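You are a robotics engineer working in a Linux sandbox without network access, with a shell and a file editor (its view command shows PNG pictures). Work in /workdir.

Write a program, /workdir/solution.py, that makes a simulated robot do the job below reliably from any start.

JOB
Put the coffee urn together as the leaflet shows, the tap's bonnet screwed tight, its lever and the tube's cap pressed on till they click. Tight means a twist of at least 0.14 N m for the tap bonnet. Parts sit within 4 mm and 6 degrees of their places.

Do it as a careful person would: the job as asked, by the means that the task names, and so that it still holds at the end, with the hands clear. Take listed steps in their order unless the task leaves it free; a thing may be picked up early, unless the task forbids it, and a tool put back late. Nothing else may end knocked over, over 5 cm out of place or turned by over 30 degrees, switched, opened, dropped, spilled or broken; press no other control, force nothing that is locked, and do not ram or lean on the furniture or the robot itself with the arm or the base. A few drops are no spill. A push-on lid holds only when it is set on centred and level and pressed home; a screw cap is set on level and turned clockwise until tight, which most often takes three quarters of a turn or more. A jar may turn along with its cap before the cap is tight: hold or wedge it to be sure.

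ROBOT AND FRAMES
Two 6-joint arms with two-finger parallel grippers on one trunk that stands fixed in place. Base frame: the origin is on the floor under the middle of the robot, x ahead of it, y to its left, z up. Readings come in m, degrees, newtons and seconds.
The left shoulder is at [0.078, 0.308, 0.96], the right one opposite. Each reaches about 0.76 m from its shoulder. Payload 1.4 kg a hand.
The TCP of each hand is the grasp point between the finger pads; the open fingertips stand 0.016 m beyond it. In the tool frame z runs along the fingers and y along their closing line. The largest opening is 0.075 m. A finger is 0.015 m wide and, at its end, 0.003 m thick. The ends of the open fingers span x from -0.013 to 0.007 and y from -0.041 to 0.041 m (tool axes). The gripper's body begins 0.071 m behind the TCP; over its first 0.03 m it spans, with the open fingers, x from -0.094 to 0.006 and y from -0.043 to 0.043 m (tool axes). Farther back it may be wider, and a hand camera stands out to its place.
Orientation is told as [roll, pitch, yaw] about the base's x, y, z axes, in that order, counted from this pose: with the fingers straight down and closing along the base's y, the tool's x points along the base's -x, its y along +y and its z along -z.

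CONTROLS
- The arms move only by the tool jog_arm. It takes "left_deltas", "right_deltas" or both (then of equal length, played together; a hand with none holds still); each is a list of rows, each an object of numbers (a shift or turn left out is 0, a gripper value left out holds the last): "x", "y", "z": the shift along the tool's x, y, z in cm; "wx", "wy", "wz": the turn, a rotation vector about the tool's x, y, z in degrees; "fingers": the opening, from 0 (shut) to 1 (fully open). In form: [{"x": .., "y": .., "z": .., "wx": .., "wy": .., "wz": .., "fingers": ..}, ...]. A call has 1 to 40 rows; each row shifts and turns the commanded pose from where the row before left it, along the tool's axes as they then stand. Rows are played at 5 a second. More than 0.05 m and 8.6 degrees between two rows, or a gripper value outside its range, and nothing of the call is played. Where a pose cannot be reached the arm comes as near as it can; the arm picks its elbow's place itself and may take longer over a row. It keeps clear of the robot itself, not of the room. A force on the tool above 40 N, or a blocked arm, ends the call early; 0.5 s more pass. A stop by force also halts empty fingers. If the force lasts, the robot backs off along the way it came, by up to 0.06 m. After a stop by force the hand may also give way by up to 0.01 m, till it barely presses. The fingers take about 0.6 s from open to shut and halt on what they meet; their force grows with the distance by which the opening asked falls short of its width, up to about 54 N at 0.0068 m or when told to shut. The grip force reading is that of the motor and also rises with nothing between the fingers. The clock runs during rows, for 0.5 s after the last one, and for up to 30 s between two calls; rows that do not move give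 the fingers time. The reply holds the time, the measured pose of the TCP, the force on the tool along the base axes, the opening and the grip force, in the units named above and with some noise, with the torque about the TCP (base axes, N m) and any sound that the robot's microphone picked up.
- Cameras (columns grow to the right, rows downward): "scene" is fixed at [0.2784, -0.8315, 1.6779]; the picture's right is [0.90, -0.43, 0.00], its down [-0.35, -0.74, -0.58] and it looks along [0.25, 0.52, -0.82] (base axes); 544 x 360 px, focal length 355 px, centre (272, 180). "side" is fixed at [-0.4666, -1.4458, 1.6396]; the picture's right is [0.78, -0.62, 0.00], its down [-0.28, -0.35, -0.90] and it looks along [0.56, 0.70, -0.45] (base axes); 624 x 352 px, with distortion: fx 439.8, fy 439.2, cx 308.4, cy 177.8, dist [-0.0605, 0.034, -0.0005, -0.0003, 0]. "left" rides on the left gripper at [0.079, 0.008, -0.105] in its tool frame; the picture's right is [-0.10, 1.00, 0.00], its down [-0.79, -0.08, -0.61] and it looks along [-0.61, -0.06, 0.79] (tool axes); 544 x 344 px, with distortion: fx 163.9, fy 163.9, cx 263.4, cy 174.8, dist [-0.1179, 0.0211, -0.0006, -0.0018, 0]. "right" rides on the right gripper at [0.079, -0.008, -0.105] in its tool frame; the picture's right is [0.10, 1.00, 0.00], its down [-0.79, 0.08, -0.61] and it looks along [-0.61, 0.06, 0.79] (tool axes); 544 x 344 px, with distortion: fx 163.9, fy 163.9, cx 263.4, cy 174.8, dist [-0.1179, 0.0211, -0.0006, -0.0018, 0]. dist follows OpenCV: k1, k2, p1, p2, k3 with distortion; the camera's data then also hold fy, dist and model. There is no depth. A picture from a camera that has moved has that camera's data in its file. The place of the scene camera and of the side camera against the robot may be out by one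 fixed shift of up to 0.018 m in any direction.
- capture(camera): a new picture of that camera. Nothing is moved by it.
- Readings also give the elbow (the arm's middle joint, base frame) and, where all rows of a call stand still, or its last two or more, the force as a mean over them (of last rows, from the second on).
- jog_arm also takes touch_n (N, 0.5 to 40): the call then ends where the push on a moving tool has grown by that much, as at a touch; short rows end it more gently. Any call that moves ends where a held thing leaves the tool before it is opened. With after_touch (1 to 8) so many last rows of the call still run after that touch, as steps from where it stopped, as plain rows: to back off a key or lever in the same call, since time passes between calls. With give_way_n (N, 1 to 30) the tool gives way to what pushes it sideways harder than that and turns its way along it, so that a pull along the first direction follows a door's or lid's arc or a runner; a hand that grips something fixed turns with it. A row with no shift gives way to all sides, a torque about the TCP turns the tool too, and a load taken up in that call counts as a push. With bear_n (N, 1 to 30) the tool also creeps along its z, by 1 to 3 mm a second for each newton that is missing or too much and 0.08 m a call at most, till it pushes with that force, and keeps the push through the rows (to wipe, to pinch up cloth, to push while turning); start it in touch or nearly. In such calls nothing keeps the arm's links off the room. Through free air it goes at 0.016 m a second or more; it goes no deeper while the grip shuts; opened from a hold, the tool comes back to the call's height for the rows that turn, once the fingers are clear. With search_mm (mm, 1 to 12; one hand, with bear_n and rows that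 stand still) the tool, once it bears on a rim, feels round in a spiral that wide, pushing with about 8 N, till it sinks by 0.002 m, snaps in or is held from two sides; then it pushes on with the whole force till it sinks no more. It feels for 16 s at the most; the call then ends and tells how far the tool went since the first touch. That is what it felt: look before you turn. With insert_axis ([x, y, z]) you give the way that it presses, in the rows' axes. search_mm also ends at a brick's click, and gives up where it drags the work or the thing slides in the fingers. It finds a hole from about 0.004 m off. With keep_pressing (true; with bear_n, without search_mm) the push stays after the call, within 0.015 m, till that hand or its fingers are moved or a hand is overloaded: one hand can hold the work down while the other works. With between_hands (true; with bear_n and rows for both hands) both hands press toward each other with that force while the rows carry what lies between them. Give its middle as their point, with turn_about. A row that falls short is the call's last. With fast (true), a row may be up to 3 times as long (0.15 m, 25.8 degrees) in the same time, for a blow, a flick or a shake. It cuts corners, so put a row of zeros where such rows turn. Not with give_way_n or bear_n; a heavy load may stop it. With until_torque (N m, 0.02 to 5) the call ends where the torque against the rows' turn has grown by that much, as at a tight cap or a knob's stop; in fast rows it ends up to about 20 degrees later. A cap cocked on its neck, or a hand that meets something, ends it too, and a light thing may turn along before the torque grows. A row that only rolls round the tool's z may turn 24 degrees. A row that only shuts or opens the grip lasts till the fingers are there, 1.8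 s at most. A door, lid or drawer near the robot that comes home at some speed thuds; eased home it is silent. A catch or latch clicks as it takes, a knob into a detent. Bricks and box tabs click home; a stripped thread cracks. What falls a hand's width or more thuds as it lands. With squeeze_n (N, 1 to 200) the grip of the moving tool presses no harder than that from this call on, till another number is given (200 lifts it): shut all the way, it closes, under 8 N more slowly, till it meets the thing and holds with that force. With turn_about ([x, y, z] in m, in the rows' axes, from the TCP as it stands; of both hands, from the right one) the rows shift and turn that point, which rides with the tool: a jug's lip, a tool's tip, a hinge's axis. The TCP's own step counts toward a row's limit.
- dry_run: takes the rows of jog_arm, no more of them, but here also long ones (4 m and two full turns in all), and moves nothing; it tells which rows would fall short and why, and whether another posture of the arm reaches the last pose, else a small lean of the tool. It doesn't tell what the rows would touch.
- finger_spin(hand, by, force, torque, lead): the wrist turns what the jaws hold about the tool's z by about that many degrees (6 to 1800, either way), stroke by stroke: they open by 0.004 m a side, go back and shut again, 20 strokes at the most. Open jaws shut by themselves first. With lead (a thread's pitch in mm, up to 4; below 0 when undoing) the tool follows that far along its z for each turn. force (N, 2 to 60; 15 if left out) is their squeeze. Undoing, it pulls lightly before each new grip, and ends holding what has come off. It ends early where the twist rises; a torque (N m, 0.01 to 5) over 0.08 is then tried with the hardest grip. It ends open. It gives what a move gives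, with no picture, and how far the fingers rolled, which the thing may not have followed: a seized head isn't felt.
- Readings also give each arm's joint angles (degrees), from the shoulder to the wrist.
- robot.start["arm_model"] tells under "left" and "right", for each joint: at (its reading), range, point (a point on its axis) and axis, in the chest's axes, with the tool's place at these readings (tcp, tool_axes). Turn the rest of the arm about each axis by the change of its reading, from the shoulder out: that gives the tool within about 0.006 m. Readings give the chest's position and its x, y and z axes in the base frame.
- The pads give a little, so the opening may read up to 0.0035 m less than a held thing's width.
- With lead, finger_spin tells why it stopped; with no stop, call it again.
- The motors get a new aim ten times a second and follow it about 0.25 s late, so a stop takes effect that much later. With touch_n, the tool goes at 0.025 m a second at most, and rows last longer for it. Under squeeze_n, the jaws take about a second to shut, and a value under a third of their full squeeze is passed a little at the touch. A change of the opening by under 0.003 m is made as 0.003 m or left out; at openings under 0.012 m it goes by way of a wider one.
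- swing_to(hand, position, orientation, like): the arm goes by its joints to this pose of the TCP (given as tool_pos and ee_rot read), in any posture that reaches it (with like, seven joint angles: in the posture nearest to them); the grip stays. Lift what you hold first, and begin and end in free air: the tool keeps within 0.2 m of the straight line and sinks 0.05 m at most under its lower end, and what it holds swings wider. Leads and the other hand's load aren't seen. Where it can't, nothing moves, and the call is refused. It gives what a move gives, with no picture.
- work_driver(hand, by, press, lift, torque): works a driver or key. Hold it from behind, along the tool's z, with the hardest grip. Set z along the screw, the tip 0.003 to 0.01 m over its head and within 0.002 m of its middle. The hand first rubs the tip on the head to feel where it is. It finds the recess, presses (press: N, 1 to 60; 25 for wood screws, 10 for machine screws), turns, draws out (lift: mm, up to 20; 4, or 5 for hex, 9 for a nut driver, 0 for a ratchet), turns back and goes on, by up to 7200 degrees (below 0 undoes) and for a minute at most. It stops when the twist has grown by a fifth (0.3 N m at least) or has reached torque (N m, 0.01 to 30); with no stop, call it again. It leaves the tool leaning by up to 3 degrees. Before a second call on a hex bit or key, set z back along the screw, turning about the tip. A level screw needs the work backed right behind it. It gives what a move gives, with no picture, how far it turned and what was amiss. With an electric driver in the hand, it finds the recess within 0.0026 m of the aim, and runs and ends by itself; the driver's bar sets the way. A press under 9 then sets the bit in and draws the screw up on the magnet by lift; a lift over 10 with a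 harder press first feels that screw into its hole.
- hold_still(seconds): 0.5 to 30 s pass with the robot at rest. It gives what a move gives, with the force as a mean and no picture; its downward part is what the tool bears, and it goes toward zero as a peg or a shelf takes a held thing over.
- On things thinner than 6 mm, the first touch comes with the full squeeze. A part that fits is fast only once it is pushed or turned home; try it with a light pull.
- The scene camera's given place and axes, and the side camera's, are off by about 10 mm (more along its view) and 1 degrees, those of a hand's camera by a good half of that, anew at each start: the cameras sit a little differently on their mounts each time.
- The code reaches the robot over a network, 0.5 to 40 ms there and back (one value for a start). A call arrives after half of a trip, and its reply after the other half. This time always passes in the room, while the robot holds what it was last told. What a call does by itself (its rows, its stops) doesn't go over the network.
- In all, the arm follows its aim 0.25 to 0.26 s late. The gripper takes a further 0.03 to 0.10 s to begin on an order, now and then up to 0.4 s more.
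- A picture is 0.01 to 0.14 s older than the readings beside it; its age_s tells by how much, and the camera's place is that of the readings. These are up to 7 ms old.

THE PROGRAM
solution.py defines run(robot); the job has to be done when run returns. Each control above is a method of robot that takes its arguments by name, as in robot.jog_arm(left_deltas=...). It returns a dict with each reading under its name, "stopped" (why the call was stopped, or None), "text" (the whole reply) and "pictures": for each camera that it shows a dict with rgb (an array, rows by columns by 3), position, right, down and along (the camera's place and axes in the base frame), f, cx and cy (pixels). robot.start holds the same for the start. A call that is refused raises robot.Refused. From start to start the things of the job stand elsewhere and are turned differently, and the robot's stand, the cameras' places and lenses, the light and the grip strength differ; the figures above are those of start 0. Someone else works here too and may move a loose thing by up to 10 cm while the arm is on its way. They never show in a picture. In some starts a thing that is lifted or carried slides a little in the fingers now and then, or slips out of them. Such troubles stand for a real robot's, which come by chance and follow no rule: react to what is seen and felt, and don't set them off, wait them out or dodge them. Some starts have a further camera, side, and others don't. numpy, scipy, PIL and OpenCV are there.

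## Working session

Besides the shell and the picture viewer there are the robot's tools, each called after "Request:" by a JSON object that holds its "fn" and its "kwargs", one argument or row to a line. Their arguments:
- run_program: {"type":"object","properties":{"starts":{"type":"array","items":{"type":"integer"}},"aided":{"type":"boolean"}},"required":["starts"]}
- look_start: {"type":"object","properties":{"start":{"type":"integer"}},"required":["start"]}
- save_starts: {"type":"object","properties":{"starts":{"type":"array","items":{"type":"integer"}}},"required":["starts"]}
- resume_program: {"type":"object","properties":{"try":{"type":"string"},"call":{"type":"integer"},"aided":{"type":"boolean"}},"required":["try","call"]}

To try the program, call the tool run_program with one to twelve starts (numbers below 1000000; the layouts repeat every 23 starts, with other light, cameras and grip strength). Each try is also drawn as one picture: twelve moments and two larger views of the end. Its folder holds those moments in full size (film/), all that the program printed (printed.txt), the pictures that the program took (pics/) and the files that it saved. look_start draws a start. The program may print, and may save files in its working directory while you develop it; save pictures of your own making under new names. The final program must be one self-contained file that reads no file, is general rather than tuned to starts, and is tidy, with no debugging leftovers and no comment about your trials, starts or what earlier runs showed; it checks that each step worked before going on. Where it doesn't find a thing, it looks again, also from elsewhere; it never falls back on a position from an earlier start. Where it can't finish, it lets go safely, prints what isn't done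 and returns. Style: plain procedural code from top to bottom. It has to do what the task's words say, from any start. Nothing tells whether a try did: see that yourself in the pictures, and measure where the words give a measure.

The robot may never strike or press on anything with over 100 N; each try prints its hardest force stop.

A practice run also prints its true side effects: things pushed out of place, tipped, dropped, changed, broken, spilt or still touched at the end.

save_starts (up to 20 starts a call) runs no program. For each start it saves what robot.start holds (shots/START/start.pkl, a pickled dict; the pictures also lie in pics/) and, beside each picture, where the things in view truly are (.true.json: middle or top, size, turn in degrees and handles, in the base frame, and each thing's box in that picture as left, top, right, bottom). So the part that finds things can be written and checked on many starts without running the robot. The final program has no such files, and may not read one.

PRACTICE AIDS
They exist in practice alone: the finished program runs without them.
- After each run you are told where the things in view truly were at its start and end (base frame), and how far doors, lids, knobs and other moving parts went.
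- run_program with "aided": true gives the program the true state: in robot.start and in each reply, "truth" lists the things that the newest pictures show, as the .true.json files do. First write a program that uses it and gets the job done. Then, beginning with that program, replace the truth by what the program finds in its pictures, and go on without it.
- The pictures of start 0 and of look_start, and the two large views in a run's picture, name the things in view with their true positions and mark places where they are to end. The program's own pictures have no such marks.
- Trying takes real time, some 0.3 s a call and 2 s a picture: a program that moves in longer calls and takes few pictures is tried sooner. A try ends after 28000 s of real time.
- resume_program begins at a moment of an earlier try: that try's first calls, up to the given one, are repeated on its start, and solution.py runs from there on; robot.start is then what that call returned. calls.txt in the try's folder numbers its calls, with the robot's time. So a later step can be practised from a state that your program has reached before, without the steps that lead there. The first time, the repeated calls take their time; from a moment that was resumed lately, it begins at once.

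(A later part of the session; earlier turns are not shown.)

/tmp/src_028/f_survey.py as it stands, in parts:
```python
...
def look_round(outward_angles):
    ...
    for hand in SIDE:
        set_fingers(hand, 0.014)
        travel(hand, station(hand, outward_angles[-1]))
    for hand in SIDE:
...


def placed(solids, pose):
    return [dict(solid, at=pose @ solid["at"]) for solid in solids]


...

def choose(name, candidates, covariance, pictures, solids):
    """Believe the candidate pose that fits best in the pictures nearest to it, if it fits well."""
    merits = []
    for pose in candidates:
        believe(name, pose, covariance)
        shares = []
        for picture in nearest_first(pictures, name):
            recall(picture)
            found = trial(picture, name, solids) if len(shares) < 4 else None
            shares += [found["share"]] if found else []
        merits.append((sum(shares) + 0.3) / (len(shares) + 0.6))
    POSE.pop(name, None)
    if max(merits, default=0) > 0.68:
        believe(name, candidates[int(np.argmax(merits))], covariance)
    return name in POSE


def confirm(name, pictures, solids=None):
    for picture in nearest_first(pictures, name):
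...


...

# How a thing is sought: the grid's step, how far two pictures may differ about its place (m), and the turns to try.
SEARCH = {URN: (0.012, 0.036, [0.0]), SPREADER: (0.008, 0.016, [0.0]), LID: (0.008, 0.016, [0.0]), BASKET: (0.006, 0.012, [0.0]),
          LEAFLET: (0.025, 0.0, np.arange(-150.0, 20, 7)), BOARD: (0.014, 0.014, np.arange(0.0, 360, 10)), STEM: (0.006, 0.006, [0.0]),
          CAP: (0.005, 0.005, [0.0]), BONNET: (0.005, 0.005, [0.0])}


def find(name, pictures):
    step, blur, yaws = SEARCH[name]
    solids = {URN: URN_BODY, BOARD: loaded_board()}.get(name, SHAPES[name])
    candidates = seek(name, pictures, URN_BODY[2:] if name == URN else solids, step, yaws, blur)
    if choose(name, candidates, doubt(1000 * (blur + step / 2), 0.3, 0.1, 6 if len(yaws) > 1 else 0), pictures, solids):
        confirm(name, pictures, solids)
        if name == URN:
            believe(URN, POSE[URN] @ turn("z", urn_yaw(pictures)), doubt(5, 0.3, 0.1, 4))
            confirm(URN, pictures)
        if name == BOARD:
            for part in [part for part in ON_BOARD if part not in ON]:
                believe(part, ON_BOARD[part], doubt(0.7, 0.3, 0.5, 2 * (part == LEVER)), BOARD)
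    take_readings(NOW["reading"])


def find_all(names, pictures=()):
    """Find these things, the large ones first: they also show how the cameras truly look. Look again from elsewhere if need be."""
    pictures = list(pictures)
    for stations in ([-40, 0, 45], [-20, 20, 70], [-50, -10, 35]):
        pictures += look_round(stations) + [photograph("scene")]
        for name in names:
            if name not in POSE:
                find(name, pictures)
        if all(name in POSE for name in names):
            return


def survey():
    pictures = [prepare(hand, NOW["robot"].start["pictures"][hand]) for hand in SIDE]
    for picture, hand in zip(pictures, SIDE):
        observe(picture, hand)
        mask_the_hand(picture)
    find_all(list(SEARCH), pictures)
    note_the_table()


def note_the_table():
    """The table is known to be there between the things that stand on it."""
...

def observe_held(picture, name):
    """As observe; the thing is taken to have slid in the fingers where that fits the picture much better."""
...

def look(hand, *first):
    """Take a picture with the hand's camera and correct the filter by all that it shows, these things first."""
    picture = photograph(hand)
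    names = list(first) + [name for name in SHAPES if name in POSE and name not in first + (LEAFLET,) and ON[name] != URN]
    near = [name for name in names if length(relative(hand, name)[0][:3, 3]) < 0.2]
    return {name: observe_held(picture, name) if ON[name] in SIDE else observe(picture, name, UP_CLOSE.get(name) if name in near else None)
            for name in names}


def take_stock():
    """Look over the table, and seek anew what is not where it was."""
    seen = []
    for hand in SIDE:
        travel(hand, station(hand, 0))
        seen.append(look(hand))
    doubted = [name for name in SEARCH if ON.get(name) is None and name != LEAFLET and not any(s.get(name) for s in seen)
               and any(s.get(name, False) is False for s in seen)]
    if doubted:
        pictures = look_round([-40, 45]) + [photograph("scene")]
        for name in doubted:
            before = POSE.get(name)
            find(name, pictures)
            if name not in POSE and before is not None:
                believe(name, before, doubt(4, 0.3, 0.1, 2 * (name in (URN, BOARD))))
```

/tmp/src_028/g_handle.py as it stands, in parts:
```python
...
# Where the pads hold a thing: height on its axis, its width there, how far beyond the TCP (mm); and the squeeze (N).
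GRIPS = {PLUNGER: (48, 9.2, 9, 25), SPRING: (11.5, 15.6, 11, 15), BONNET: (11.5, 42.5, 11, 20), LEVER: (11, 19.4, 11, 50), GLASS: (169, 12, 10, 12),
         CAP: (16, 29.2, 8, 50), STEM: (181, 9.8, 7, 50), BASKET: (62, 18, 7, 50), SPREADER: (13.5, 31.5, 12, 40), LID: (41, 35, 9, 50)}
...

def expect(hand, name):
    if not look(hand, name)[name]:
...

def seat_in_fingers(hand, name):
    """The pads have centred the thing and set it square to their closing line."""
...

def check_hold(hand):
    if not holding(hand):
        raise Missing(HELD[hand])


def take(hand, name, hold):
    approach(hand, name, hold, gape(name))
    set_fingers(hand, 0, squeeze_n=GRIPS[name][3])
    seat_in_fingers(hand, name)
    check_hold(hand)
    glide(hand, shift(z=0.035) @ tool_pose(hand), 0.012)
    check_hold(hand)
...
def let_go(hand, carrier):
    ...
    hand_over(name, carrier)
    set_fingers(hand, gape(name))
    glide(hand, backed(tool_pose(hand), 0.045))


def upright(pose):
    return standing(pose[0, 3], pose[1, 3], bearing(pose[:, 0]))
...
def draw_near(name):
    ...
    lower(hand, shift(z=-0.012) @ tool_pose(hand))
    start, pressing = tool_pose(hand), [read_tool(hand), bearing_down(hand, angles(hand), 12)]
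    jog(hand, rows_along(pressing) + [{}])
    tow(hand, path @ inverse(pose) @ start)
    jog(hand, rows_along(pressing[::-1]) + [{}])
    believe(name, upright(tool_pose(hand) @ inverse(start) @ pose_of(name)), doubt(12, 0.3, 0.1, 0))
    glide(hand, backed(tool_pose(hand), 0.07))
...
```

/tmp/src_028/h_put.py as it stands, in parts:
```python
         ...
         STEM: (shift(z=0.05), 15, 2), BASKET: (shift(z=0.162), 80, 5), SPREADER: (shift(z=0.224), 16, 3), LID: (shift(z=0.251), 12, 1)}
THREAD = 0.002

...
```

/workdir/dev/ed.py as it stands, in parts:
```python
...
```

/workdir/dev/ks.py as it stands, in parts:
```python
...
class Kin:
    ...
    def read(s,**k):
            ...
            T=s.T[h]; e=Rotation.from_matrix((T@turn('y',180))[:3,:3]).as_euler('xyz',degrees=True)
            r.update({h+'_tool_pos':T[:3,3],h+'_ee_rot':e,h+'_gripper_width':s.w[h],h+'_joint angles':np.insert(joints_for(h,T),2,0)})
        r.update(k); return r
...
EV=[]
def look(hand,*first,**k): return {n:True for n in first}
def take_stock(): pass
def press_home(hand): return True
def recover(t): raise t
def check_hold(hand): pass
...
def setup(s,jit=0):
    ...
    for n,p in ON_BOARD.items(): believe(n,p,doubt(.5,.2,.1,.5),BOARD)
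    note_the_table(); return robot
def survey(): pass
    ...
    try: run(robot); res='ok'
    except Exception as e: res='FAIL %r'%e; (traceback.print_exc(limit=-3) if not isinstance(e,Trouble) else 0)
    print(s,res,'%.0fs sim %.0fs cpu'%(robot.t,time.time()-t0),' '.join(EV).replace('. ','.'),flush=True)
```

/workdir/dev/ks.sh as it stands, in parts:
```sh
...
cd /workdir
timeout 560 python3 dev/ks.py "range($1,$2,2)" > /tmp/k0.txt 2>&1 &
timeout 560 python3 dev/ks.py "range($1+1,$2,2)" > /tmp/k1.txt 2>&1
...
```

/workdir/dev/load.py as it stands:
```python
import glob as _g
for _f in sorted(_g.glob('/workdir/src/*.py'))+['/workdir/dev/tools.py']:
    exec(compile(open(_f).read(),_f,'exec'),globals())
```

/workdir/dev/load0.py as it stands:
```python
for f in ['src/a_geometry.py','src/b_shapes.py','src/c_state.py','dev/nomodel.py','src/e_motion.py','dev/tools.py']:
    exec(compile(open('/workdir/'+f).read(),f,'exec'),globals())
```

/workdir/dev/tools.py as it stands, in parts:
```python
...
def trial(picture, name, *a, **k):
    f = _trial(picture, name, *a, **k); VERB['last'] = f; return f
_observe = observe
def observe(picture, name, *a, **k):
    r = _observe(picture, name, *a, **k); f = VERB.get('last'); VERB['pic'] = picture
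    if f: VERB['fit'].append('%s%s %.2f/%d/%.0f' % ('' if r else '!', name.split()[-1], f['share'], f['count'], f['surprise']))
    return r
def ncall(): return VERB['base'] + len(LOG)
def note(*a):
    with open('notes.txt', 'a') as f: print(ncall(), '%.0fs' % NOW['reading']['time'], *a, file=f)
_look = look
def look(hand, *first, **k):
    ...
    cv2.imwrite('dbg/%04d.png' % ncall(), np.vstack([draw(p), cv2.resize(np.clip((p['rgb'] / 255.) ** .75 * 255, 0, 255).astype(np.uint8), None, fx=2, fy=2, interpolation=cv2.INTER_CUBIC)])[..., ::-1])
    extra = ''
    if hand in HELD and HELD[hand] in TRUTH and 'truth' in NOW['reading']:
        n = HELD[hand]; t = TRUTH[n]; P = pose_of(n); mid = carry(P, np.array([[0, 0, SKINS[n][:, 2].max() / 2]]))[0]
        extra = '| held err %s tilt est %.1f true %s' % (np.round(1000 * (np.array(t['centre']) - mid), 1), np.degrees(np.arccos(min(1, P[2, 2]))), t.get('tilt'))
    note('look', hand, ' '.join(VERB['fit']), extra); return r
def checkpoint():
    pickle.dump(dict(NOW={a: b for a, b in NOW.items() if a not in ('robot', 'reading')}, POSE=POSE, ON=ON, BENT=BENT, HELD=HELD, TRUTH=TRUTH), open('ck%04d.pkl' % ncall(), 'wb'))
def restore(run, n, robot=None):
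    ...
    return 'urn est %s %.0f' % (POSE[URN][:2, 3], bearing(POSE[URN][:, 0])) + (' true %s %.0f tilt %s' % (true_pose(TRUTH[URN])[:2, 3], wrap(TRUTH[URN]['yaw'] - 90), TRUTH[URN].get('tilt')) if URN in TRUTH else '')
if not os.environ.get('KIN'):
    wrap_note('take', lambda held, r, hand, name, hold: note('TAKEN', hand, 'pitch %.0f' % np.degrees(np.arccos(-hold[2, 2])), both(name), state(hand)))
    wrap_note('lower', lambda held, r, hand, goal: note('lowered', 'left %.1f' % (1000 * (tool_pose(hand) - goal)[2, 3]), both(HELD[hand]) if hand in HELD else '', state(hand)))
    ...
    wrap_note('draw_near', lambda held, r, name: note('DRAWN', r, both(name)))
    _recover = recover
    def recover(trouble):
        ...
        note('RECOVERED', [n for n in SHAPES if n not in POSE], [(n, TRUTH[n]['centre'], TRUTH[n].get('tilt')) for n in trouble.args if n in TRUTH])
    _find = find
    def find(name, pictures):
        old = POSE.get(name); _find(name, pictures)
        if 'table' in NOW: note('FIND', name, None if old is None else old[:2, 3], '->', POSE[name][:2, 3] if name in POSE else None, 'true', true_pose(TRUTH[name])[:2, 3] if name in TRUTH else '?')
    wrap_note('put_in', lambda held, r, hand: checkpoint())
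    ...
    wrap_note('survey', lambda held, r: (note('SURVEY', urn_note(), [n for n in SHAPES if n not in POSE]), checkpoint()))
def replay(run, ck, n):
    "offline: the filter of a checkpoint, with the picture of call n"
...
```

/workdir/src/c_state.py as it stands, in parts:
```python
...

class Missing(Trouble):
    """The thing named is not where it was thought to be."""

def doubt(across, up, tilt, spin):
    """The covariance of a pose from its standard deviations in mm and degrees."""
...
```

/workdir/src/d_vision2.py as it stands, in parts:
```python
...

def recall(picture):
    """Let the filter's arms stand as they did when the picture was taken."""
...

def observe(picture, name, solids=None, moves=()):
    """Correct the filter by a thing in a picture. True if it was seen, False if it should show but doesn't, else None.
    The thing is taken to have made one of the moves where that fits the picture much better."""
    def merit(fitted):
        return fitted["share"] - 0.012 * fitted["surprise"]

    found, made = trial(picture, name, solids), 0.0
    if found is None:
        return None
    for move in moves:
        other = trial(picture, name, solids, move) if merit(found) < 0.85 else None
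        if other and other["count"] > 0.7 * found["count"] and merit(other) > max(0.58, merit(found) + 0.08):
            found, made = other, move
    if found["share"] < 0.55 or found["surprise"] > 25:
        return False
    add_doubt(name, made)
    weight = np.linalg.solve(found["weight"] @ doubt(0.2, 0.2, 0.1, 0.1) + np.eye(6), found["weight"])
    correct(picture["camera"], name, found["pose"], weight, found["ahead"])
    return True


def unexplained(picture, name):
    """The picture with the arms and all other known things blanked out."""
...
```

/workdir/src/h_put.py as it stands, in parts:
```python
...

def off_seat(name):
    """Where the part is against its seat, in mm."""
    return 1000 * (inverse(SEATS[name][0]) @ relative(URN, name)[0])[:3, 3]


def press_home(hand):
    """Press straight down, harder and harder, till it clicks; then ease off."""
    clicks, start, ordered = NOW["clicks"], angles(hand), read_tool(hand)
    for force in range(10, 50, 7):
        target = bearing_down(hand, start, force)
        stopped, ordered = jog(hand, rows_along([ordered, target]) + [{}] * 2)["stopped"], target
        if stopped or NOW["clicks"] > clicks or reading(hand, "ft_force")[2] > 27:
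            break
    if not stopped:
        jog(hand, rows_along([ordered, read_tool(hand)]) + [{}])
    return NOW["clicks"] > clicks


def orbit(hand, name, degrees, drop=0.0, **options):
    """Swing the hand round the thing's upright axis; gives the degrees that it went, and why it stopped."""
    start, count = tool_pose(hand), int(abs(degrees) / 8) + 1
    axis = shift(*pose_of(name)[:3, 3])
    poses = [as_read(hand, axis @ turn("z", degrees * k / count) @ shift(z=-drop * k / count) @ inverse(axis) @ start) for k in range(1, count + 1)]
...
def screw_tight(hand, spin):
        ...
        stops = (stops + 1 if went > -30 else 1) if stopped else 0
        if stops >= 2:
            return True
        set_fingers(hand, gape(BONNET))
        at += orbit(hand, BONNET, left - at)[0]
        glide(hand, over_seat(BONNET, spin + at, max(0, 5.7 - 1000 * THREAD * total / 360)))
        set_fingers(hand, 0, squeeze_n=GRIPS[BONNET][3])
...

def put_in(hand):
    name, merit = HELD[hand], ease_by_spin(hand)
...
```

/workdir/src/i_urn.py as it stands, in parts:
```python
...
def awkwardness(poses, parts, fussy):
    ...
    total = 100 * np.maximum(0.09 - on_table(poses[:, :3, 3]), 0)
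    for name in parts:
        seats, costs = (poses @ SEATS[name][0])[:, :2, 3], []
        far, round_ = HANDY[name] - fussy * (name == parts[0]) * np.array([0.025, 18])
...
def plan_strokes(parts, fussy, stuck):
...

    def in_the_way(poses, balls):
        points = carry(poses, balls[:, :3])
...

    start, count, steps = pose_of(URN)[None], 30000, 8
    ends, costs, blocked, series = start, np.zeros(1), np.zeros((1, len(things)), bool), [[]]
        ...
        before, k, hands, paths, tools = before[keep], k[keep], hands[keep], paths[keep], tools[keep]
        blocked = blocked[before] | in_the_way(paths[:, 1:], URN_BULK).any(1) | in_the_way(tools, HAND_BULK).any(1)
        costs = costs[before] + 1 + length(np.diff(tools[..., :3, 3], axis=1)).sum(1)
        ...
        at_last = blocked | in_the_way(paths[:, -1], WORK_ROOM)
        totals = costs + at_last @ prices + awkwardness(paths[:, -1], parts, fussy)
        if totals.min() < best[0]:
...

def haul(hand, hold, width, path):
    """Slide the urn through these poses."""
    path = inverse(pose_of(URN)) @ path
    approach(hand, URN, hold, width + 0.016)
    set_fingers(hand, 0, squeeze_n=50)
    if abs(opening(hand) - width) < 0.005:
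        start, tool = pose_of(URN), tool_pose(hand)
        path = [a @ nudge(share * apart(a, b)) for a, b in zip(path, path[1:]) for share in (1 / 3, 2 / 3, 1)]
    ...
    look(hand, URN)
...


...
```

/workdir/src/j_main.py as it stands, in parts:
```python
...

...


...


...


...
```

```bash
cd /workdir && python3 - <<'EOF'
exec(open('dev/ed.py').read())
cut('src/c_state.py','class Missing(Trouble):','def doubt(','')
cut('src/d_vision2.py','def observe(','def unexplained','''def observe(picture, name, solids=None, moves=()):
    """Correct the filter by a thing in a picture. Gives the share of its edges that agree, and nan if it is out of sight.
    The thing is taken to have made one of the moves where that fits the picture much better."""
    def merit(fitted):
        return fitted["share"] - 0.012 * fitted["surprise"]

    found, made = trial(picture, name, solids), 0.0
    if found is None:
        return np.nan
    for move in moves:
        other = trial(picture, name, solids, move) if merit(found) < 0.85 else None
        if other and other["count"] > 0.7 * found["count"] and merit(other) > max(0.58, merit(found) + 0.08):
            found, made = other, move
    if found["share"] < SEEN or found["surprise"] > 25:
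        return min(found["share"], 0.9 * SEEN)
    add_doubt(name, made)
    weight = np.linalg.solve(found["weight"] @ doubt(0.2, 0.2, 0.1, 0.1) + np.eye(6), found["weight"])
    correct(picture["camera"], name, found["pose"], weight, found["ahead"])
    return found["share"]


''')
sub('src/d_vision2.py','''def recall(picture):''','''SEEN, ABSENT = 0.55, 0.33   # shares of a thing's edges that agree with a picture


def recall(picture):''')

# ---- survey
sub('src/f_survey.py','''        set_fingers(hand, 0.014)
''','''        if hand not in HELD:
            set_fingers(hand, 0.014)
''')
sub('src/f_survey.py','''def placed(solids, pose):''','''def viewpoints(hand, point, distance):
    """Joint angles, clear of everything, from which the hand's camera sees the point from this far; and the camera's places."""
    tools = pointing(np.arange(0.0, 360, 15), np.arange(-10.0, 61, 10)[:, None]).reshape(-1, 4, 4)
    camera = POSE[f"{hand} camera"]
    tools[:, :3, 3] = point - carry(tools @ camera, distance * unit(np.array([[0, -0.45, 1]])))[:, 0]
    q, eyes, solids = aim(hand, tools), (tools @ camera)[:, :3, 3], room(arm=OTHER[hand])
    usable = (slack(q) > 3) & (eyes[:, 2] > point[2] + 0.2 * distance) & ~hidden(solids, point + 0.02 * UP, eyes)
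    usable[usable] = clearance(hand, q[usable], solids, tool_balls(hand)) > 0.03
    return q[usable], eyes[usable]


def look_about(point):
    """Pictures of a place from near by, from several sides."""
    pictures, taken = [], np.array([[0.0, 0.0, 9.0]])
    for hand in [hand for hand in SIDE if hand not in HELD]:
        travel(OTHER[hand], station(OTHER[hand], 45))
        q, eyes = viewpoints(hand, point, 0.3)
        for _ in range(min(2, len(q))):
            k = np.argmax(np.minimum(length(eyes[:, None] - taken).min(1), 0.2) + 0.5 * eyes[:, 2] - length(q - angles(hand)) / 2000)
            travel(hand, q[k], 0.03)
            pictures.append(photograph(hand))
            taken = np.r_[taken, eyes[k:k + 1]]
    return pictures


def placed(solids, pose):''')
cut('src/f_survey.py','def choose(','def confirm(','''def choose(name, candidates, covariance, pictures, solids):
    """The candidate pose that fits best in the pictures nearest to it, if it fits well."""
    merits, before = [], (POSE.get(name), ON.get(name), NOW["doubt"].copy())
    for pose in candidates:
        believe(name, pose, covariance)
        shares = []
        for picture in nearest_first(pictures, name):
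            recall(picture)
            found = trial(picture, name, solids) if len(shares) < 4 else None
            shares += [found["share"]] if found else []
        merits.append((sum(shares) + 0.3) / (len(shares) + 0.6))
    POSE[name], ON[name], NOW["doubt"] = before
    if POSE[name] is None:
        del POSE[name], ON[name]
    return candidates[int(np.argmax(merits))] if max(merits, default=0) > 0.68 else None


''')
cut('src/f_survey.py','# How a thing is sought','def note_the_table','''# How a thing is sought: the grid's step, how far two pictures may differ about its place (m), and the turns to try.
SEARCH = {URN: (0.012, 0.036, [0.0]), SPREADER: (0.008, 0.016, [0.0]), LID: (0.008, 0.016, [0.0]), BASKET: (0.006, 0.012, [0.0]),
          LEAFLET: (0.025, 0.0, np.arange(-150.0, 20, 7)), BOARD: (0.014, 0.014, np.arange(0.0, 360, 10)), STEM: (0.006, 0.006, [0.0]),
          CAP: (0.005, 0.005, [0.0]), BONNET: (0.005, 0.005, [0.0]), GLASS: (0.004, 0.004, [0.0]),
          LEVER: (0.006, 0.006, np.arange(0.0, 180, 30)), PLUNGER: (0.004, 0.004, [0.0]), SPRING: (0.004, 0.004, [0.0])}


def find(name, pictures):
    step, blur, yaws = SEARCH[name]
    solids = {URN: URN_BODY, BOARD: loaded_board()}.get(name, SHAPES[name])
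    candidates = seek(name, pictures, URN_BODY[2:] if name == URN else solids, step, yaws, blur)
    if name in ON_BOARD and sure(BOARD):
        candidates.append(pose_of(BOARD) @ ON_BOARD[name])
    covariance = doubt(1000 * (blur + step / 2), 0.3, 0.1, (yaws[1] - yaws[0]) * 0.6 if len(yaws) > 1 else 0)
    pose = choose(name, candidates, covariance, pictures, solids)
    if pose is not None:
        believe(name, pose, covariance)
        confirm(name, pictures, solids)
        if name == URN:
            believe(URN, POSE[URN] @ turn("z", urn_yaw(pictures)), doubt(5, 0.3, 0.1, 4))
            confirm(URN, pictures)
        if name == BOARD:
            for part in [part for part in ON_BOARD if part not in ON]:
                believe(part, ON_BOARD[part], doubt(0.7, 0.3, 0.5, 2 * (part == LEVER)), BOARD)
        ASTRAY.discard(name)
    take_readings(NOW["reading"])


def search(pictures=(), doubted=()):
    """Find what is astray, the large things first: they also show how the cameras truly look. Look again from elsewhere
    if need be. A thing that is only doubted stays where it was unless it is found at another place."""
    pictures = list(pictures)
    ASTRAY.update(doubted)
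    for stations in ([-40, 0, 45], [-20, 20, 70], [-50, -10, 35]):
        if ASTRAY:
            pictures += look_round(stations) + [photograph("scene")]
            for name in [name for name in SEARCH if name in ASTRAY]:
                if name in GRIPS and name in POSE and name not in doubted:
                    pictures += look_about(pose_of(name)[:3, 3] + 0.02 * UP)
                find(name, pictures)
            ASTRAY.difference_update(doubted)


def survey():
    pictures = [prepare(hand, NOW["robot"].start["pictures"][hand]) for hand in SIDE]
    for picture, hand in zip(pictures, SIDE):
        observe(picture, hand)
        mask_the_hand(picture)
    ASTRAY.update(name for name in SEARCH if name not in ON_BOARD)
    search(pictures)
    ASTRAY.discard(LEAFLET)


''')
cut('src/f_survey.py','def observe_held(',None,'''def look(hand, *first):
    """Take a picture with the hand's camera and correct the filter by all that it shows, these things first.
    Gives for each thing the share of its edges that agree."""
    picture, shares = photograph(hand), {}
    in_sight = [name for name in SHAPES if sure(name) and name != LEAFLET and (ON[name] != URN or name in (BONNET, LEVER, GLASS, CAP))]
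    for name in dict.fromkeys(list(first) + in_sight):
        solids, moves = UP_CLOSE.get(name) if length(relative(hand, name)[0][:3, 3]) < 0.2 else None, []
        if ON[name] in SIDE:
            add_doubt(name, doubt(0.1, 0.1, 0.1, 0) + slipping(name, 0.2, 0.1, 0.4))
            solids, moves = IN_HAND.get(name), [slipping(name, 3, 1, 4), slipping(name, 5, 2, 12)]
        elif name in first and ON[name] is None:
            moves = [doubt(3, 0, 0, 2) if name == URN else doubt(8, 0, 0, 0)]
        shares[name] = observe(picture, name, solids, moves)
    return shares


def lose(name):
    ASTRAY.add(name)
    raise Trouble(f"the {name} is not where it was")


def expect(hand, name):
    if not look(hand, name)[name] >= SEEN:
        lose(name)


def sight(hand, name, point, toward):
    """Make sure of a thing by a look at this point of it, on the way toward these joint angles."""
    q, eyes = viewpoints(hand, point, 0.28)
    for _ in range(2):
        if len(q):
            k = np.argmin(length(q - toward))
            travel(hand, q[k])
            if look(hand, name)[name] >= SEEN:
                return
            q, eyes = (v[length(eyes - eyes[k]) > 0.1] for v in (q, eyes))
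    expect(hand, name)


def take_stock():
    """Go up and look over the table; seek anew what is not where it was."""
    for hand in SIDE:
        travel(hand, station(hand, 0))
    left, right = look("left"), look("right")
    doubted = {name for name in left if ON[name] is None and np.fmax(left[name], right[name]) < SEEN}
    search(doubted=doubted | {ON[name] for name in ASTRAY if ON.get(name) == BOARD})
    if not sure(URN):
        raise Trouble("the urn is not found")
    if "table" not in NOW:
        note_the_table()
''')

# ---- handling
cut('src/g_handle.py','def expect(','def seat_in_fingers','')
cut('src/g_handle.py','def check_hold(','def take(','''def check_hold(hand):
    """If the thing has slipped out, it is to be sought below the hand."""
    if not holding(hand):
        name = HELD[hand]
        ASTRAY.add(name)
        believe(name, upright(pose_of(name)), doubt(20, 0.3, 0.1, 0))
        let_go(hand, None)
        raise Trouble(f"the {name} has slipped out of the {hand} hand")


''')
sub('src/g_handle.py','''    set_fingers(hand, gape(name))
    glide(hand, backed(tool_pose(hand), 0.045))


def upright''','''    set_fingers(hand, gape(name))
    slide(hand, backed(tool_pose(hand), 0.045))


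def upright''')
sub('src/g_handle.py','GLASS: (169, 12, 10, 12)','GLASS: (169, 12, 10, 25)')
sub('src/g_handle.py','''    start, pressing = tool_pose(hand), [read_tool(hand), bearing_down(hand, angles(hand), 12)]
    jog(hand, rows_along(pressing) + [{}])
    tow(hand, path @ inverse(pose) @ start)
    jog(hand, rows_along(pressing[::-1]) + [{}])
''','''    start = tool_pose(hand)
    tow(hand, path @ inverse(pose) @ start, -12)
''')

# ---- putting in
cut('src/h_put.py','def off_seat(','def orbit(','''def off_seat(name):
    """How far the part is from its seat: aside and above (mm), and tilted (degrees)."""
    pose = inverse(SEATS[name][0]) @ relative(URN, name)[0]
    return 1000 * length(pose[:2, 3]), 1000 * pose[2, 3], np.degrees(np.arccos(min(pose[2, 2], 1)))


def press_home(hand):
    """Press down harder and harder, taking out any push to the side, till it clicks; then ease off."""
    clicks, start, ordered, idle, push = NOW["clicks"], angles(hand), read_tool(hand), reading(hand, "ft_force"), -8 * UP
    for _ in range(9):
        target = pushing(hand, start, push)
        stopped, ordered = jog(hand, rows_along([ordered, target]) + [{}] * 2)["stopped"], target
        felt = reading(hand, "ft_force") - idle
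        if stopped or NOW["clicks"] > clicks or felt[2] > 28:
            break
        push = push + [0.7 * felt[0], 0.7 * felt[1], -5]
    if not stopped:
        jog(hand, rows_along([ordered, read_tool(hand)]) + [{}])
    return NOW["clicks"] > clicks


''')
sub('src/h_put.py','''        if stops >= 2:
            return True
''','''        if stops >= 2:
            return total > 600
''')
sub('src/h_put.py','        glide(hand, over_seat(BONNET, spin + at,','        slide(hand, over_seat(BONNET, spin + at,')
cut('src/h_put.py','def put_in(',None,'''def offer(hand, spin, aside):
    """Line the part up over its seat and lower it. True if it has gone into its guide."""
    name, shares = HELD[hand], []
    _, mouth, free = SEATS[name]
    for up in (12, 7, 3):
        check_hold(hand)
        shares.append(look(hand, name, URN))
        glide(hand, shift(*aside) @ over_seat(name, spin, mouth + up))
    if all(share[URN] < ABSENT for share in shares):
        lose(URN)
    if shares[-1][name] < ABSENT:
        return False
    lower(hand, shift(*aside) @ over_seat(name, spin, free))
    check_hold(hand)
    absent = look(hand, name, URN)[name] < ABSENT
    beside, above, tilt = off_seat(name)
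    return not absent and beside < 4 and tilt < 6 and above < free + (8 if name in (LEVER, CAP) else 4)


def put_in(hand):
    """Fit the part in the hand to the urn. False if it does not go in as it is held."""
    name, merit = HELD[hand], ease_by_spin(hand)
    spin, (seat, mouth, _) = HEADINGS[merit.argmax()], SEATS[name]
    if merit.max() < 0:
        return False
    clear_for(hand)
    sight(hand, URN, (pose_of(URN) @ seat)[:3, 3] + UP * (mouth + 5) / 1000, aim(hand, over_seat(name, spin, mouth + 20)))
    travel(hand, aim(hand, over_seat(name, spin, mouth + 20)))
    for aside in ((0, 0), (0, 0), (-0.0015, 0), (0.0015, 0), (0, 0.0015), (0, -0.0015)):
        done = offer(hand, spin, aside)
        if done and name in (BONNET, LEVER, CAP):
            done = screw_tight(hand, spin) if name == BONNET else press_home(hand)
            add_doubt(URN, doubt(2, 0, 0, 2))
        if done:
            let_go(hand, URN)
            believe(name, seat @ turn("z", spin), doubt(0.7, 0.7, 0.7, 2 * (name == LEVER)), URN)
            look(hand, URN, name)
            return True
        add_doubt(URN, doubt(1, 0, 0, 1))
        glide(hand, shift(z=(mouth + 20 - off_seat(name)[1]) / 1000) @ tool_pose(hand), 0.006)
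    return False
''')

# ---- the urn
cut('src/i_urn.py','def haul(','def bring_urn_near','''def haul(hand, hold, width, path):
    """Slide the urn through these poses. Held high up, it is lifted a little, or it would tip before it slides."""
    path = inverse(pose_of(URN)) @ path
    approach(hand, URN, hold, width + 0.016)
    set_fingers(hand, 0, squeeze_n=50)
    if abs(opening(hand) - width) < 0.005:
        start, tool = pose_of(URN), tool_pose(hand)
        path = [a @ nudge(share * apart(a, b)) for a, b in zip(path, path[1:]) for share in (1 / 3, 2 / 3, 1)]
        tow(hand, start @ np.array(path) @ inverse(start) @ tool, 9 if hold[2, 3] > 0.15 else 2)
        POSE[URN] = upright(tool_pose(hand) @ inverse(tool) @ start)
    ASTRAY.add(URN)
    set_fingers(hand, width + 0.016)
    slide(hand, backed(tool_pose(hand), 0.06))
    take_stock()


''')
cut('src/i_urn.py','    def in_the_way(poses, balls):','    start, count, steps','''    def gaps(poses, balls):
        points = carry(poses, balls[:, :3])
        return np.stack([(distances(solids_of({name: pose_of(name)}), points, 0.17) - balls[:, 3]).min(-1) for name in things], -1)

''')
cut('src/i_urn.py','        blocked = blocked[before] |','        totals =','''        swept, pulled = gaps(paths[:, 1:], URN_BULK), np.cumsum(length(np.diff(tools[..., :3, 3], axis=1)), 1)
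        blocked = blocked[before] | (swept < 0.012).any(1) | (gaps(tools, HAND_BULK) < 0.012).any(1)
        risk = (np.maximum(0.015 + 0.25 * pulled[..., None] - swept, 0) * ~(blocked & (prices < 50))[:, None]).max((1, 2))
        costs = costs[before] + 1 + pulled[:, -1] + (risk / 0.02) ** 2
        series = [series[b] + [(hand, holds[i], widths[i], path)] for b, hand, i, path in zip(before, hands, k, paths)]
        at_last = blocked | (gaps(paths[:, -1], WORK_ROOM) < 0.012)
''')
sub('src/i_urn.py','''    for name in parts:
        seats''','''    for name in [name for name in parts if name in POSE]:
        seats''')
sub('src/i_urn.py','if in_the_way[0] not in GRIPS or not','if in_the_way[0] not in GRIPS or not sure(in_the_way[0]) or not')

cut('src/j_main.py','def fetch(',None,'''def fetch(name):
    """Take a part so that it can be put in."""
    for attempt in range(5):
        if not sure(name):
            raise Trouble(f"the {name} is not found")
        options = {hand: best_hold(hand, name) for hand in SIDE}
        hand = max(SIDE, key=lambda hand: options[hand][0])
        if options[hand][0] > 0.3:
            return take(hand, name, options[hand][2])
        hand = max(SIDE, key=lambda hand: options[hand][1])
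        if not (options[hand][1] > 0.5 and (set_aside(name, [hand]) or name in PRESS_AT and draw_near(name))):
            bring_urn_near(parts_left(), attempt + 1)
    raise Trouble(f"the {name} cannot be taken so that it goes in")


def put_away(hand):
    spots = free_spots(HELD[hand], [hand])
    if not len(spots):
        raise Trouble(f"there is no free place for the {HELD[hand]}")
    set_down(hand, spots[0])


def next_step():
    """Go on from whatever state the work is in, till the next part is in."""
    for hand in list(HELD):
        check_hold(hand)
    take_stock()
    for hand, name in list(HELD.items()):
        if name != parts_left()[0] or not NOW["urn is near"]:
            put_away(hand)
    if not NOW["urn is near"]:
        bring_urn_near(parts_left())
        NOW["urn is near"] = True
    if not HELD:
        fetch(parts_left()[0])
    (hand, name), = HELD.items()
    if not put_in(hand):
        put_away(hand)
        raise Trouble(f"the {name} did not go in")


def run(robot):
    begin(robot)
    NOW["urn is near"], troubles = False, 0
    survey()
    while parts_left() and troubles < 15:
        try:
            next_step()
        except Trouble as trouble:
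            print("Trouble:", trouble)
            troubles += 1
            report(trouble)
    for hand in SIDE:
        travel(hand, station(hand, 45))
''')

# ---- dev tools
cut('dev/tools.py','def observe(picture, name, *a, **k):','def ncall','''def observe(picture, name, *a, **k):
    VERB['all'] = []; r = _observe(picture, name, *a, **k); VERB['pic'] = picture; fs = [f for f in VERB['all'] if f]
    if fs:
        f = ([f for f in fs if f['share'] == r] or fs)[0]
        VERB['fit'].append('%s%s%s %.2f/%d/%.0f' % ('' if r >= SEEN else '!', name.split()[-1], '' if f is fs[0] else '~%.2f' % fs[0]['share'], f['share'], f['count'], f['surprise']))
    return r
''')
sub('dev/tools.py',"VERB['last'] = f; return f","VERB.setdefault('all', []).append(f); return f")
cut('dev/tools.py','    _recover = recover','    _find = find','')
sub('dev/tools.py','''if not os.environ.get('KIN'):
''','''def report(trouble):
    import traceback
    checkpoint(); note('TROUBLE', str(trouble), [f.name for f in traceback.extract_tb(trouble.__traceback__) if f.name != 'g'][2:], [state(h) for h in SIDE],
                       [(n, TRUTH[n]['centre'], TRUTH[n].get('tilt'), TRUTH[n]['yaw']) for n in ASTRAY if n in TRUTH])
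if not os.environ.get('KIN'):
''')
sub('dev/tools.py',"old = POSE.get(name); _find(name, pictures)","old = pose_of(name) if name in POSE else None; _find(name, pictures)")
sub('dev/tools.py',"POSE[name][:2, 3] if name in POSE else None, 'true', true_pose(TRUTH[name])[:2, 3] if name in TRUTH else '?')","(pose_of(name)[:3, 3], round(bearing(pose_of(name)[:, 0]))) if sure(name) else None, 'true', (true_pose(TRUTH[name])[:3, 3], round(bearing(true_pose(TRUTH[name])[:, 0])), TRUTH[name].get('tilt')) if name in TRUTH else '?')")
sub('dev/tools.py',"HELD=HELD, TRUTH=TRUTH)","HELD=HELD, TRUTH=TRUTH, ASTRAY=ASTRAY)")
sub('dev/tools.py',"extra = ''\n","extra = ''\n    if URN in TRUTH and 'truth' in NOW['reading'] and TRUTH[URN].get('tilt'): extra = 'URN TILT %s' % TRUTH[URN]['tilt']\n")
sub('dev/tools.py',"extra = '| held err","extra += '| held err")
sub('dev/tools.py',"def replay(","""def go_on():
    troubles = 0
    while parts_left() and troubles < 6:
        try: next_step()
        except Trouble as trouble: troubles += 1; report(trouble)
    note('END', parts_left())
    for n in SEATS: note('  final', both(n))
def replay(""")
sub('dev/ks.py',"return {n:True for n in first}","return {n:1.0 for n in first}")
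sub('dev/ks.py',"def take_stock(): pass","def take_stock():\n    ASTRAY.clear()\n    for h in SIDE: travel(h,station(h,0))")
sub('dev/ks.py',"def recover(t): raise t","def report(t): raise t")
sub('dev/ks.py',"h+'_gripper_width':s.w[h],","h+'_gripper_width':s.w[h],h+'_ft_force':[0,0,0],")
EOF
cat solution.py; timeout 500 dev/ks.sh 0 8 | cut -c1-260
```

```text
exec(open('/workdir/dev/load.py').read())
run = full
Traceback (most recent call last):
  File "/workdir/src/h_put.py", line 117, in put_in
    sight(hand, URN, (pose_of(URN) @ seat)[:3, 3] + UP * (mouth + 5) / 1000, aim(hand, over_seat(name, spin, mouth + 20)))
    ~~~~~^^^^^^^^^^^^^^^^^^^^^^^^^^^^^^^^^^^^^^^^^^^^^^^^^^^^^^^^^^^^^^^^^^^^^^^^^^^^^^^^^^^^^^^^^^^^^^^^^^^^^^^^^^^^^^^^^
  File "/workdir/src/f_survey.py", line 200, in sight
    q, eyes = viewpoints(hand, point, 0.28)
              ~~~~~~~~~~^^^^^^^^^^^^^^^^^^^
  File "/workdir/src/f_survey.py", line 28, in viewpoints
    camera = POSE[f"{hand} camera"]
             ~~~~^^^^^^^^^^^^^^^^^^
KeyError: 'left camera'
0 FAIL KeyError('left camera') 87s sim 11s cpu R:stem25 (down 0.48 -0.42) R:urn30 (tap 0.62 -0.12 179) R:urn20 (tap 0.53 -0.11 171) L:plun30
Traceback (most recent call last):
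  File "/workdir/src/h_put.py", line 117, in put_in
    sight(hand, URN, (pose_of(URN) @ seat)[:3, 3] + UP * (mouth + 5) / 1000, aim(hand, over_seat(name, spin, mouth + 20)))
    ~~~~~^^^^^^^^^^^^^^^^^^^^^^^^^^^^^^^^^^^^^^^^^^^^^^^^^^^^^^^^^^^^^^^^^^^^^^^^^^^^^^^^^^^^^^^^^^^^^^^^^^^^^^^^^^^^^^^^^
  File "/workdir/src/f_survey.py", line 200, in sight
    q, eyes = viewpoints(hand, point, 0.28)
              ~~~~~~~~~~^^^^^^^^^^^^^^^^^^^
  File "/workdir/src/f_survey.py", line 28, in viewpoints
    camera = POSE[f"{hand} camera"]
             ~~~~^^^^^^^^^^^^^^^^^^
KeyError: 'left camera'
2 FAIL KeyError('left camera') 92s sim 11s cpu L:cap25 (down 0.54 0.26) L:urn30 (tap 0.57 0.04 -151) R:urn50 (tap 0.48 0.00 -162) L:plun30
Traceback (most recent call last):
  File "/workdir/src/h_put.py", line 117, in put_in
    sight(hand, URN, (pose_of(URN) @ seat)[:3, 3] + UP * (mouth + 5) / 1000, aim(hand, over_seat(name, spin, mouth + 20)))
    ~~~~~^^^^^^^^^^^^^^^^^^^^^^^^^^^^^^^^^^^^^^^^^^^^^^^^^^^^^^^^^^^^^^^^^^^^^^^^^^^^^^^^^^^^^^^^^^^^^^^^^^^^^^^^^^^^^^^^^
  File "/workdir/src/f_survey.py", line 200, in sight
    q, eyes = viewpoints(hand, point, 0.28)
              ~~~~~~~~~~^^^^^^^^^^^^^^^^^^^
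  File "/workdir/src/f_survey.py", line 28, in viewpoints
    camera = POSE[f"{hand} camera"]
             ~~~~^^^^^^^^^^^^^^^^^^
KeyError: 'left camera'
4 FAIL KeyError('left camera') 121s sim 14s cpu R:cap15 (down 0.50 -0.24) R:urn69 (handle 0.61 0.13 17) L:urn28 (handle 0.57 0.10 78) L:urn45 (handle 0.50 0.08 91) L:plun30
Traceback (most recent call last):
  File "/workdir/src/h_put.py", line 117, in put_in
    sight(hand, URN, (pose_of(URN) @ seat)[:3, 3] + UP * (mouth + 5) / 1000, aim(hand, over_seat(name, spin, mouth + 20)))
    ~~~~~^^^^^^^^^^^^^^^^^^^^^^^^^^^^^^^^^^^^^^^^^^^^^^^^^^^^^^^^^^^^^^^^^^^^^^^^^^^^^^^^^^^^^^^^^^^^^^^^^^^^^^^^^^^^^^^^^
  File "/workdir/src/f_survey.py", line 200, in sight
    q, eyes = viewpoints(hand, point, 0.28)
              ~~~~~~~~~~^^^^^^^^^^^^^^^^^^^
  File "/workdir/src/f_survey.py", line 28, in viewpoints
    camera = POSE[f"{hand} camera"]
             ~~~~^^^^^^^^^^^^^^^^^^
KeyError: 'left camera'
6 FAIL KeyError('left camera') 103s sim 8s cpu R:urn70 (handle 0.66 -0.13 128) L:urn40 (tap 0.59 -0.01 114) R:urn28 (handle 0.55 -0.02 101) L:plun30
Traceback (most recent call last):
  File "/workdir/src/h_put.py", line 117, in put_in
    sight(hand, URN, (pose_of(URN) @ seat)[:3, 3] + UP * (mouth + 5) / 1000, aim(hand, over_seat(name, spin, mouth + 20)))
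    ~~~~~^^^^^^^^^^^^^^^^^^^^^^^^^^^^^^^^^^^^^^^^^^^^^^^^^^^^^^^^^^^^^^^^^^^^^^^^^^^^^^^^^^^^^^^^^^^^^^^^^^^^^^^^^^^^^^^^^
  File "/workdir/src/f_survey.py", line 200, in sight
    q, eyes = viewpoints(hand, point, 0.28)
              ~~~~~~~~~~^^^^^^^^^^^^^^^^^^^
  File "/workdir/src/f_survey.py", line 28, in viewpoints
    camera = POSE[f"{hand} camera"]
             ~~~~^^^^^^^^^^^^^^^^^^
KeyError: 'left camera'
1 FAIL KeyError('left camera') 67s sim 6s cpu R:bonn15 (down 0.48 -0.18) L:urn70 (handle 0.53 0.02 75) L:plun30
Traceback (most recent call last):
  File "/workdir/src/h_put.py", line 117, in put_in
    sight(hand, URN, (pose_of(URN) @ seat)[:3, 3] + UP * (mouth + 5) / 1000, aim(hand, over_seat(name, spin, mouth + 20)))
    ~~~~~^^^^^^^^^^^^^^^^^^^^^^^^^^^^^^^^^^^^^^^^^^^^^^^^^^^^^^^^^^^^^^^^^^^^^^^^^^^^^^^^^^^^^^^^^^^^^^^^^^^^^^^^^^^^^^^^^
  File "/workdir/src/f_survey.py", line 200, in sight
    q, eyes = viewpoints(hand, point, 0.28)
              ~~~~~~~~~~^^^^^^^^^^^^^^^^^^^
  File "/workdir/src/f_survey.py", line 28, in viewpoints
    camera = POSE[f"{hand} camera"]
             ~~~~^^^^^^^^^^^^^^^^^^
KeyError: 'left camera'
3 FAIL KeyError('left camera') 44s sim 6s cpu L:urn30 (tap 0.55 -0.03 -173) L:plun30
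Traceback (most recent call last):
  File "/workdir/src/h_put.py", line 117, in put_in
    sight(hand, URN, (pose_of(URN) @ seat)[:3, 3] + UP * (mouth + 5) / 1000, aim(hand, over_seat(name, spin, mouth + 20)))
    ~~~~~^^^^^^^^^^^^^^^^^^^^^^^^^^^^^^^^^^^^^^^^^^^^^^^^^^^^^^^^^^^^^^^^^^^^^^^^^^^^^^^^^^^^^^^^^^^^^^^^^^^^^^^^^^^^^^^^^
  File "/workdir/src/f_survey.py", line 200, in sight
    q, eyes = viewpoints(hand, point, 0.28)
              ~~~~~~~~~~^^^^^^^^^^^^^^^^^^^
  File "/workdir/src/f_survey.py", line 28, in viewpoints
    camera = POSE[f"{hand} camera"]
             ~~~~^^^^^^^^^^^^^^^^^^
KeyError: 'left camera'
5 FAIL KeyError('left camera') 45s sim 4s cpu L:urn71 (handle 0.58 0.09 98) L:plun30
Traceback (most recent call last):
  File "/workdir/src/h_put.py", line 117, in put_in
    sight(hand, URN, (pose_of(URN) @ seat)[:3, 3] + UP * (mouth + 5) / 1000, aim(hand, over_seat(name, spin, mouth + 20)))
    ~~~~~^^^^^^^^^^^^^^^^^^^^^^^^^^^^^^^^^^^^^^^^^^^^^^^^^^^^^^^^^^^^^^^^^^^^^^^^^^^^^^^^^^^^^^^^^^^^^^^^^^^^^^^^^^^^^^^^^
  File "/workdir/src/f_survey.py", line 200, in sight
    q, eyes = viewpoints(hand, point, 0.28)
              ~~~~~~~~~~^^^^^^^^^^^^^^^^^^^
  File "/workdir/src/f_survey.py", line 28, in viewpoints
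    camera = POSE[f"{hand} camera"]
             ~~~~^^^^^^^^^^^^^^^^^^
KeyError: 'left camera'
7 FAIL KeyError('left camera') 44s sim 6s cpu R:urn50 (tap 0.54 -0.01 -171) L:plun30
```

```bash
cd /workdir && python3 - <<'EOF'
exec(open('dev/ed.py').read())
sub('dev/ks.py',"    note_the_table(); return robot","    for h in SIDE: POSE[h+' camera']=shift(*CAM0[h][:3,3]); POSE[h+' camera'][:3,:3]=Rotation.from_matrix(CAM0[h][:3,:3]).as_matrix(); ON[h+' camera']=h\n    note_the_table(); return robot")
sub('dev/ks.py',"traceback.print_exc(limit=-3)","print(traceback.format_exc(limit=-1)[-300:])")
cut('src/f_survey.py','def sight(','def take_stock','''def sight(hand, name, point, toward):
    """Make sure of a thing by a look or two at this point of it, on the way toward these joint angles."""
    (q, eyes), shares = viewpoints(hand, point, 0.28), []
    while len(q) and len(shares) < 2 and not any(share >= SEEN for share in shares):
        k = np.argmin(length(q - toward))
        travel(hand, q[k])
        shares.append(look(hand, name)[name])
        q, eyes = (v[length(eyes - eyes[k]) > 0.1] for v in (q, eyes))
    if shares and all(share < SEEN for share in shares):
        lose(name)


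''')
sub('src/h_put.py','''    sight(hand, URN, (pose_of(URN) @ seat)[:3, 3] + UP * (mouth + 5) / 1000, aim(hand, over_seat(name, spin, mouth + 20)))
''','''    point = np.r_[(pose_of(URN) @ seat)[:2, 3], TABLE + (0.14 if name in ON_TAP else 0.26)]
    sight(hand, URN, point, aim(hand, over_seat(name, spin, mouth + 20)))
''')
sub('src/h_put.py','THREAD = 0.002','ON_TAP = (PLUNGER, SPRING, BONNET, LEVER)\nTHREAD = 0.002')
EOF
timeout 570 dev/ks.sh 0 23 | cut -c1-250
```

```text
0 ok 491s sim 13s cpu R:stem25 (down 0.48 -0.42) R:urn30 (tap 0.62 -0.12 179) R:urn20 (tap 0.53 -0.11 171) L:plun30 L:spri35 L:bonn30 ..........L:leve50 R:tube50 R:cap35 R:stem30 R:bask45 R:plat35 L:lid60
2 ok 499s sim 14s cpu L:cap25 (down 0.54 0.26) R:urn50 (tap 0.56 0.07 -155) R:urn57 (handle 0.55 0.01 178) L:plun30 L:spri35 L:bonn25 ..........L:leve50 R:tube55 L:cap45 R:stem45 R:bask50 R:plat45 L:lid50
4 ok 523s sim 20s cpu R:cap15 (down 0.50 -0.24) R:urn69 (handle 0.62 0.10 27) L:urn71 (handle 0.59 0.08 60) R:urn44 (handle 0.48 0.08 85) L:plun30 L:spri30 L:bonn25 ............L:leve30 L:tube50 R:cap45 R:stem45 R:bask50 R:plat40 L:lid40
6 ok 521s sim 11s cpu R:urn57 (handle 0.64 -0.10 105) L:urn50 (tap 0.59 0.01 114) R:urn69 (handle 0.55 0.01 100) L:plun30 L:spri35 L:bonn35 .............L:leve35 L:tube50 L:cap40 R:stem45 R:bask50 R:plat40 L:lid50
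8 ok 504s sim 7s cpu L:urn71 (handle 0.53 0.02 119) L:plun30 L:spri35 L:bonn20 .............................L:leve30 L:tube50 L:cap35 R:stem45 R:bask50 R:plat40 L:lid45
10 ok 528s sim 16s cpu R:cap5 (down 0.40 -0.40) L:urn40 (tap 0.64 -0.12 -170) R:urn30 (tap 0.53 -0.13 -175) R:urn50 (tap 0.49 -0.13 175) L:plun30 L:spri35 L:bonn25 ............L:leve50 R:tube55 R:cap30 R:stem30 R:bask45 R:plat30 L:lid55
12 ok 516s sim 13s cpu R:stem80 (down 0.66 -0.38) R:urn60 (tap 0.65 0.09 -146) R:urn50 (tap 0.53 -0.01 -148) L:plun30 L:spri35 L:bonn30 .............L:leve50 R:tube55 R:cap40 R:stem45 R:bask45 R:plat40 L:lid55
14 ok 567s sim 19s cpu R:stem30 (down 0.58 -0.44) L:bonn15 (down 0.58 0.34) L:cap5 (down 0.44 0.12) L:urn62 (handle 0.67 0.15 -94) R:urn60 (tap 0.59 -0.00 -137) R:urn50 (tap 0.52 -0.02 -164) L:plun30 L:spri35 L:bonn30 ..........L:leve50 R:tube55 R:ca
16 ok 446s sim 8s cpu R:urn50 (tap 0.56 -0.02 158) L:plun30 L:spri35 R:bonn40 ...........L:leve50 R:tube50 R:cap30 R:stem45 R:bask50 R:plat45 L:lid55
18 ok 448s sim 9s cpu L:urn30 (tap 0.51 0.04 -177) L:plun30 L:spri30 L:bonn30 .........L:leve50 R:tube55 R:cap40 R:stem45 R:bask50 L:plat40 L:lid45
20 ok 484s sim 10s cpu R:urn48 (handle 0.59 0.03 -116) R:urn70 (tap 0.54 -0.01 -139) L:plun30 L:spri35 R:bonn30 ............L:leve50 R:tube60 R:cap35 R:stem45 R:bask50 R:plat40 L:lid50
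22 ok 458s sim 8s cpu R:urn20 (tap 0.54 -0.06 176) L:plun30 L:spri35 R:bonn30 .........L:leve50 R:tube50 R:cap30 R:stem45 R:bask45 R:plat35 L:lid50 (drawn True [0.69 0.23]) L:lid55
1 ok 478s sim 8s cpu R:bonn15 (down 0.48 -0.18) L:urn70 (handle 0.53 0.02 75) L:plun30 L:spri30 L:bonn45 .............L:leve30 L:tube50 L:cap40 R:stem45 R:bask50 R:plat40 L:lid45
3 ok 444s sim 9s cpu R:urn40 (tap 0.55 -0.03 -175) L:plun30 L:spri35 L:bonn30 ...........L:leve50 R:tube55 R:cap40 R:stem45 R:bask50 R:plat40 L:lid50
5 ok 475s sim 7s cpu R:urn62 (handle 0.57 0.09 93) L:plun30 L:spri30 L:bonn30 .............L:leve30 L:tube50 L:cap30 L:stem40 L:bask55 R:plat15 (down 0.46 -0.08) L:plat40 L:lid50
7 ok 447s sim 9s cpu R:urn50 (tap 0.54 -0.01 -173) L:plun30 L:spri35 L:bonn30 .........L:leve50 R:tube65 R:cap30 R:stem45 R:bask50 R:plat40 L:lid50
9 ok 490s sim 11s cpu L:urn70 (handle 0.60 0.08 -135) R:urn20 (tap 0.51 0.02 -149) L:plun30 L:spri30 R:bonn40 ...........L:leve50 R:tube55 R:cap35 L:stem45 R:bask45 R:plat40 L:lid45
11 ok 488s sim 11s cpu R:bonn30 (down 0.52 -0.34) R:urn50 (tap 0.53 -0.07 164) L:plun30 L:spri30 R:bonn30 ..........L:leve50 R:tube50 R:cap30 R:stem45 R:bask45 R:plat35 L:lid45 (drawn True [0.67 0.2 ]) L:lid55
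13 ok 497s sim 5s cpu L:urn28 (handle 0.53 0.46 115) L:plun20 L:spri35 L:bonn30 ...............L:leve0 (down 0.16 0.70) L:leve30 L:tube45 L:cap30 L:stem30 L:bask45 L:plat40 (drawn True [0.58 0.07]) L:plat35 L:lid40
15 ok 532s sim 12s cpu R:bonn40 (down 0.50 -0.40) R:cap25 (down 0.56 -0.28) L:urn71 (handle 0.60 -0.05 64) L:urn75 (handle 0.53 -0.10 123) L:plun30 L:spri30 R:bonn45 ..............L:leve50 L:tube60 R:cap25 R:stem30 R:bask40 R:plat35 L:lid55
17 ok 509s sim 10s cpu R:cap15 (down 0.52 -0.38) L:urn69 (handle 0.59 -0.05 50) R:urn80 (handle 0.53 -0.06 81) L:plun30 L:spri35 L:bonn45 .............L:leve35 R:tube55 R:cap35 R:stem45 R:bask45 R:plat35 L:lid50
19 ok 543s sim 11s cpu L:bonn10 (down 0.44 0.08) R:stem25 (down 0.50 -0.30) R:urn80 (handle 0.56 -0.06 95) L:plun30 L:spri35 L:bonn40 .............................L:leve30 L:tube55 R:cap35 R:stem45 R:bask55 R:plat40 L:lid55
21 ok 448s sim 8s cpu R:urn60 (tap 0.54 -0.07 163) L:plun30 L:spri35 L:bonn35 .............L:leve40 R:tube50 R:cap35 R:stem45 R:bask45 R:plat35 L:lid55
```

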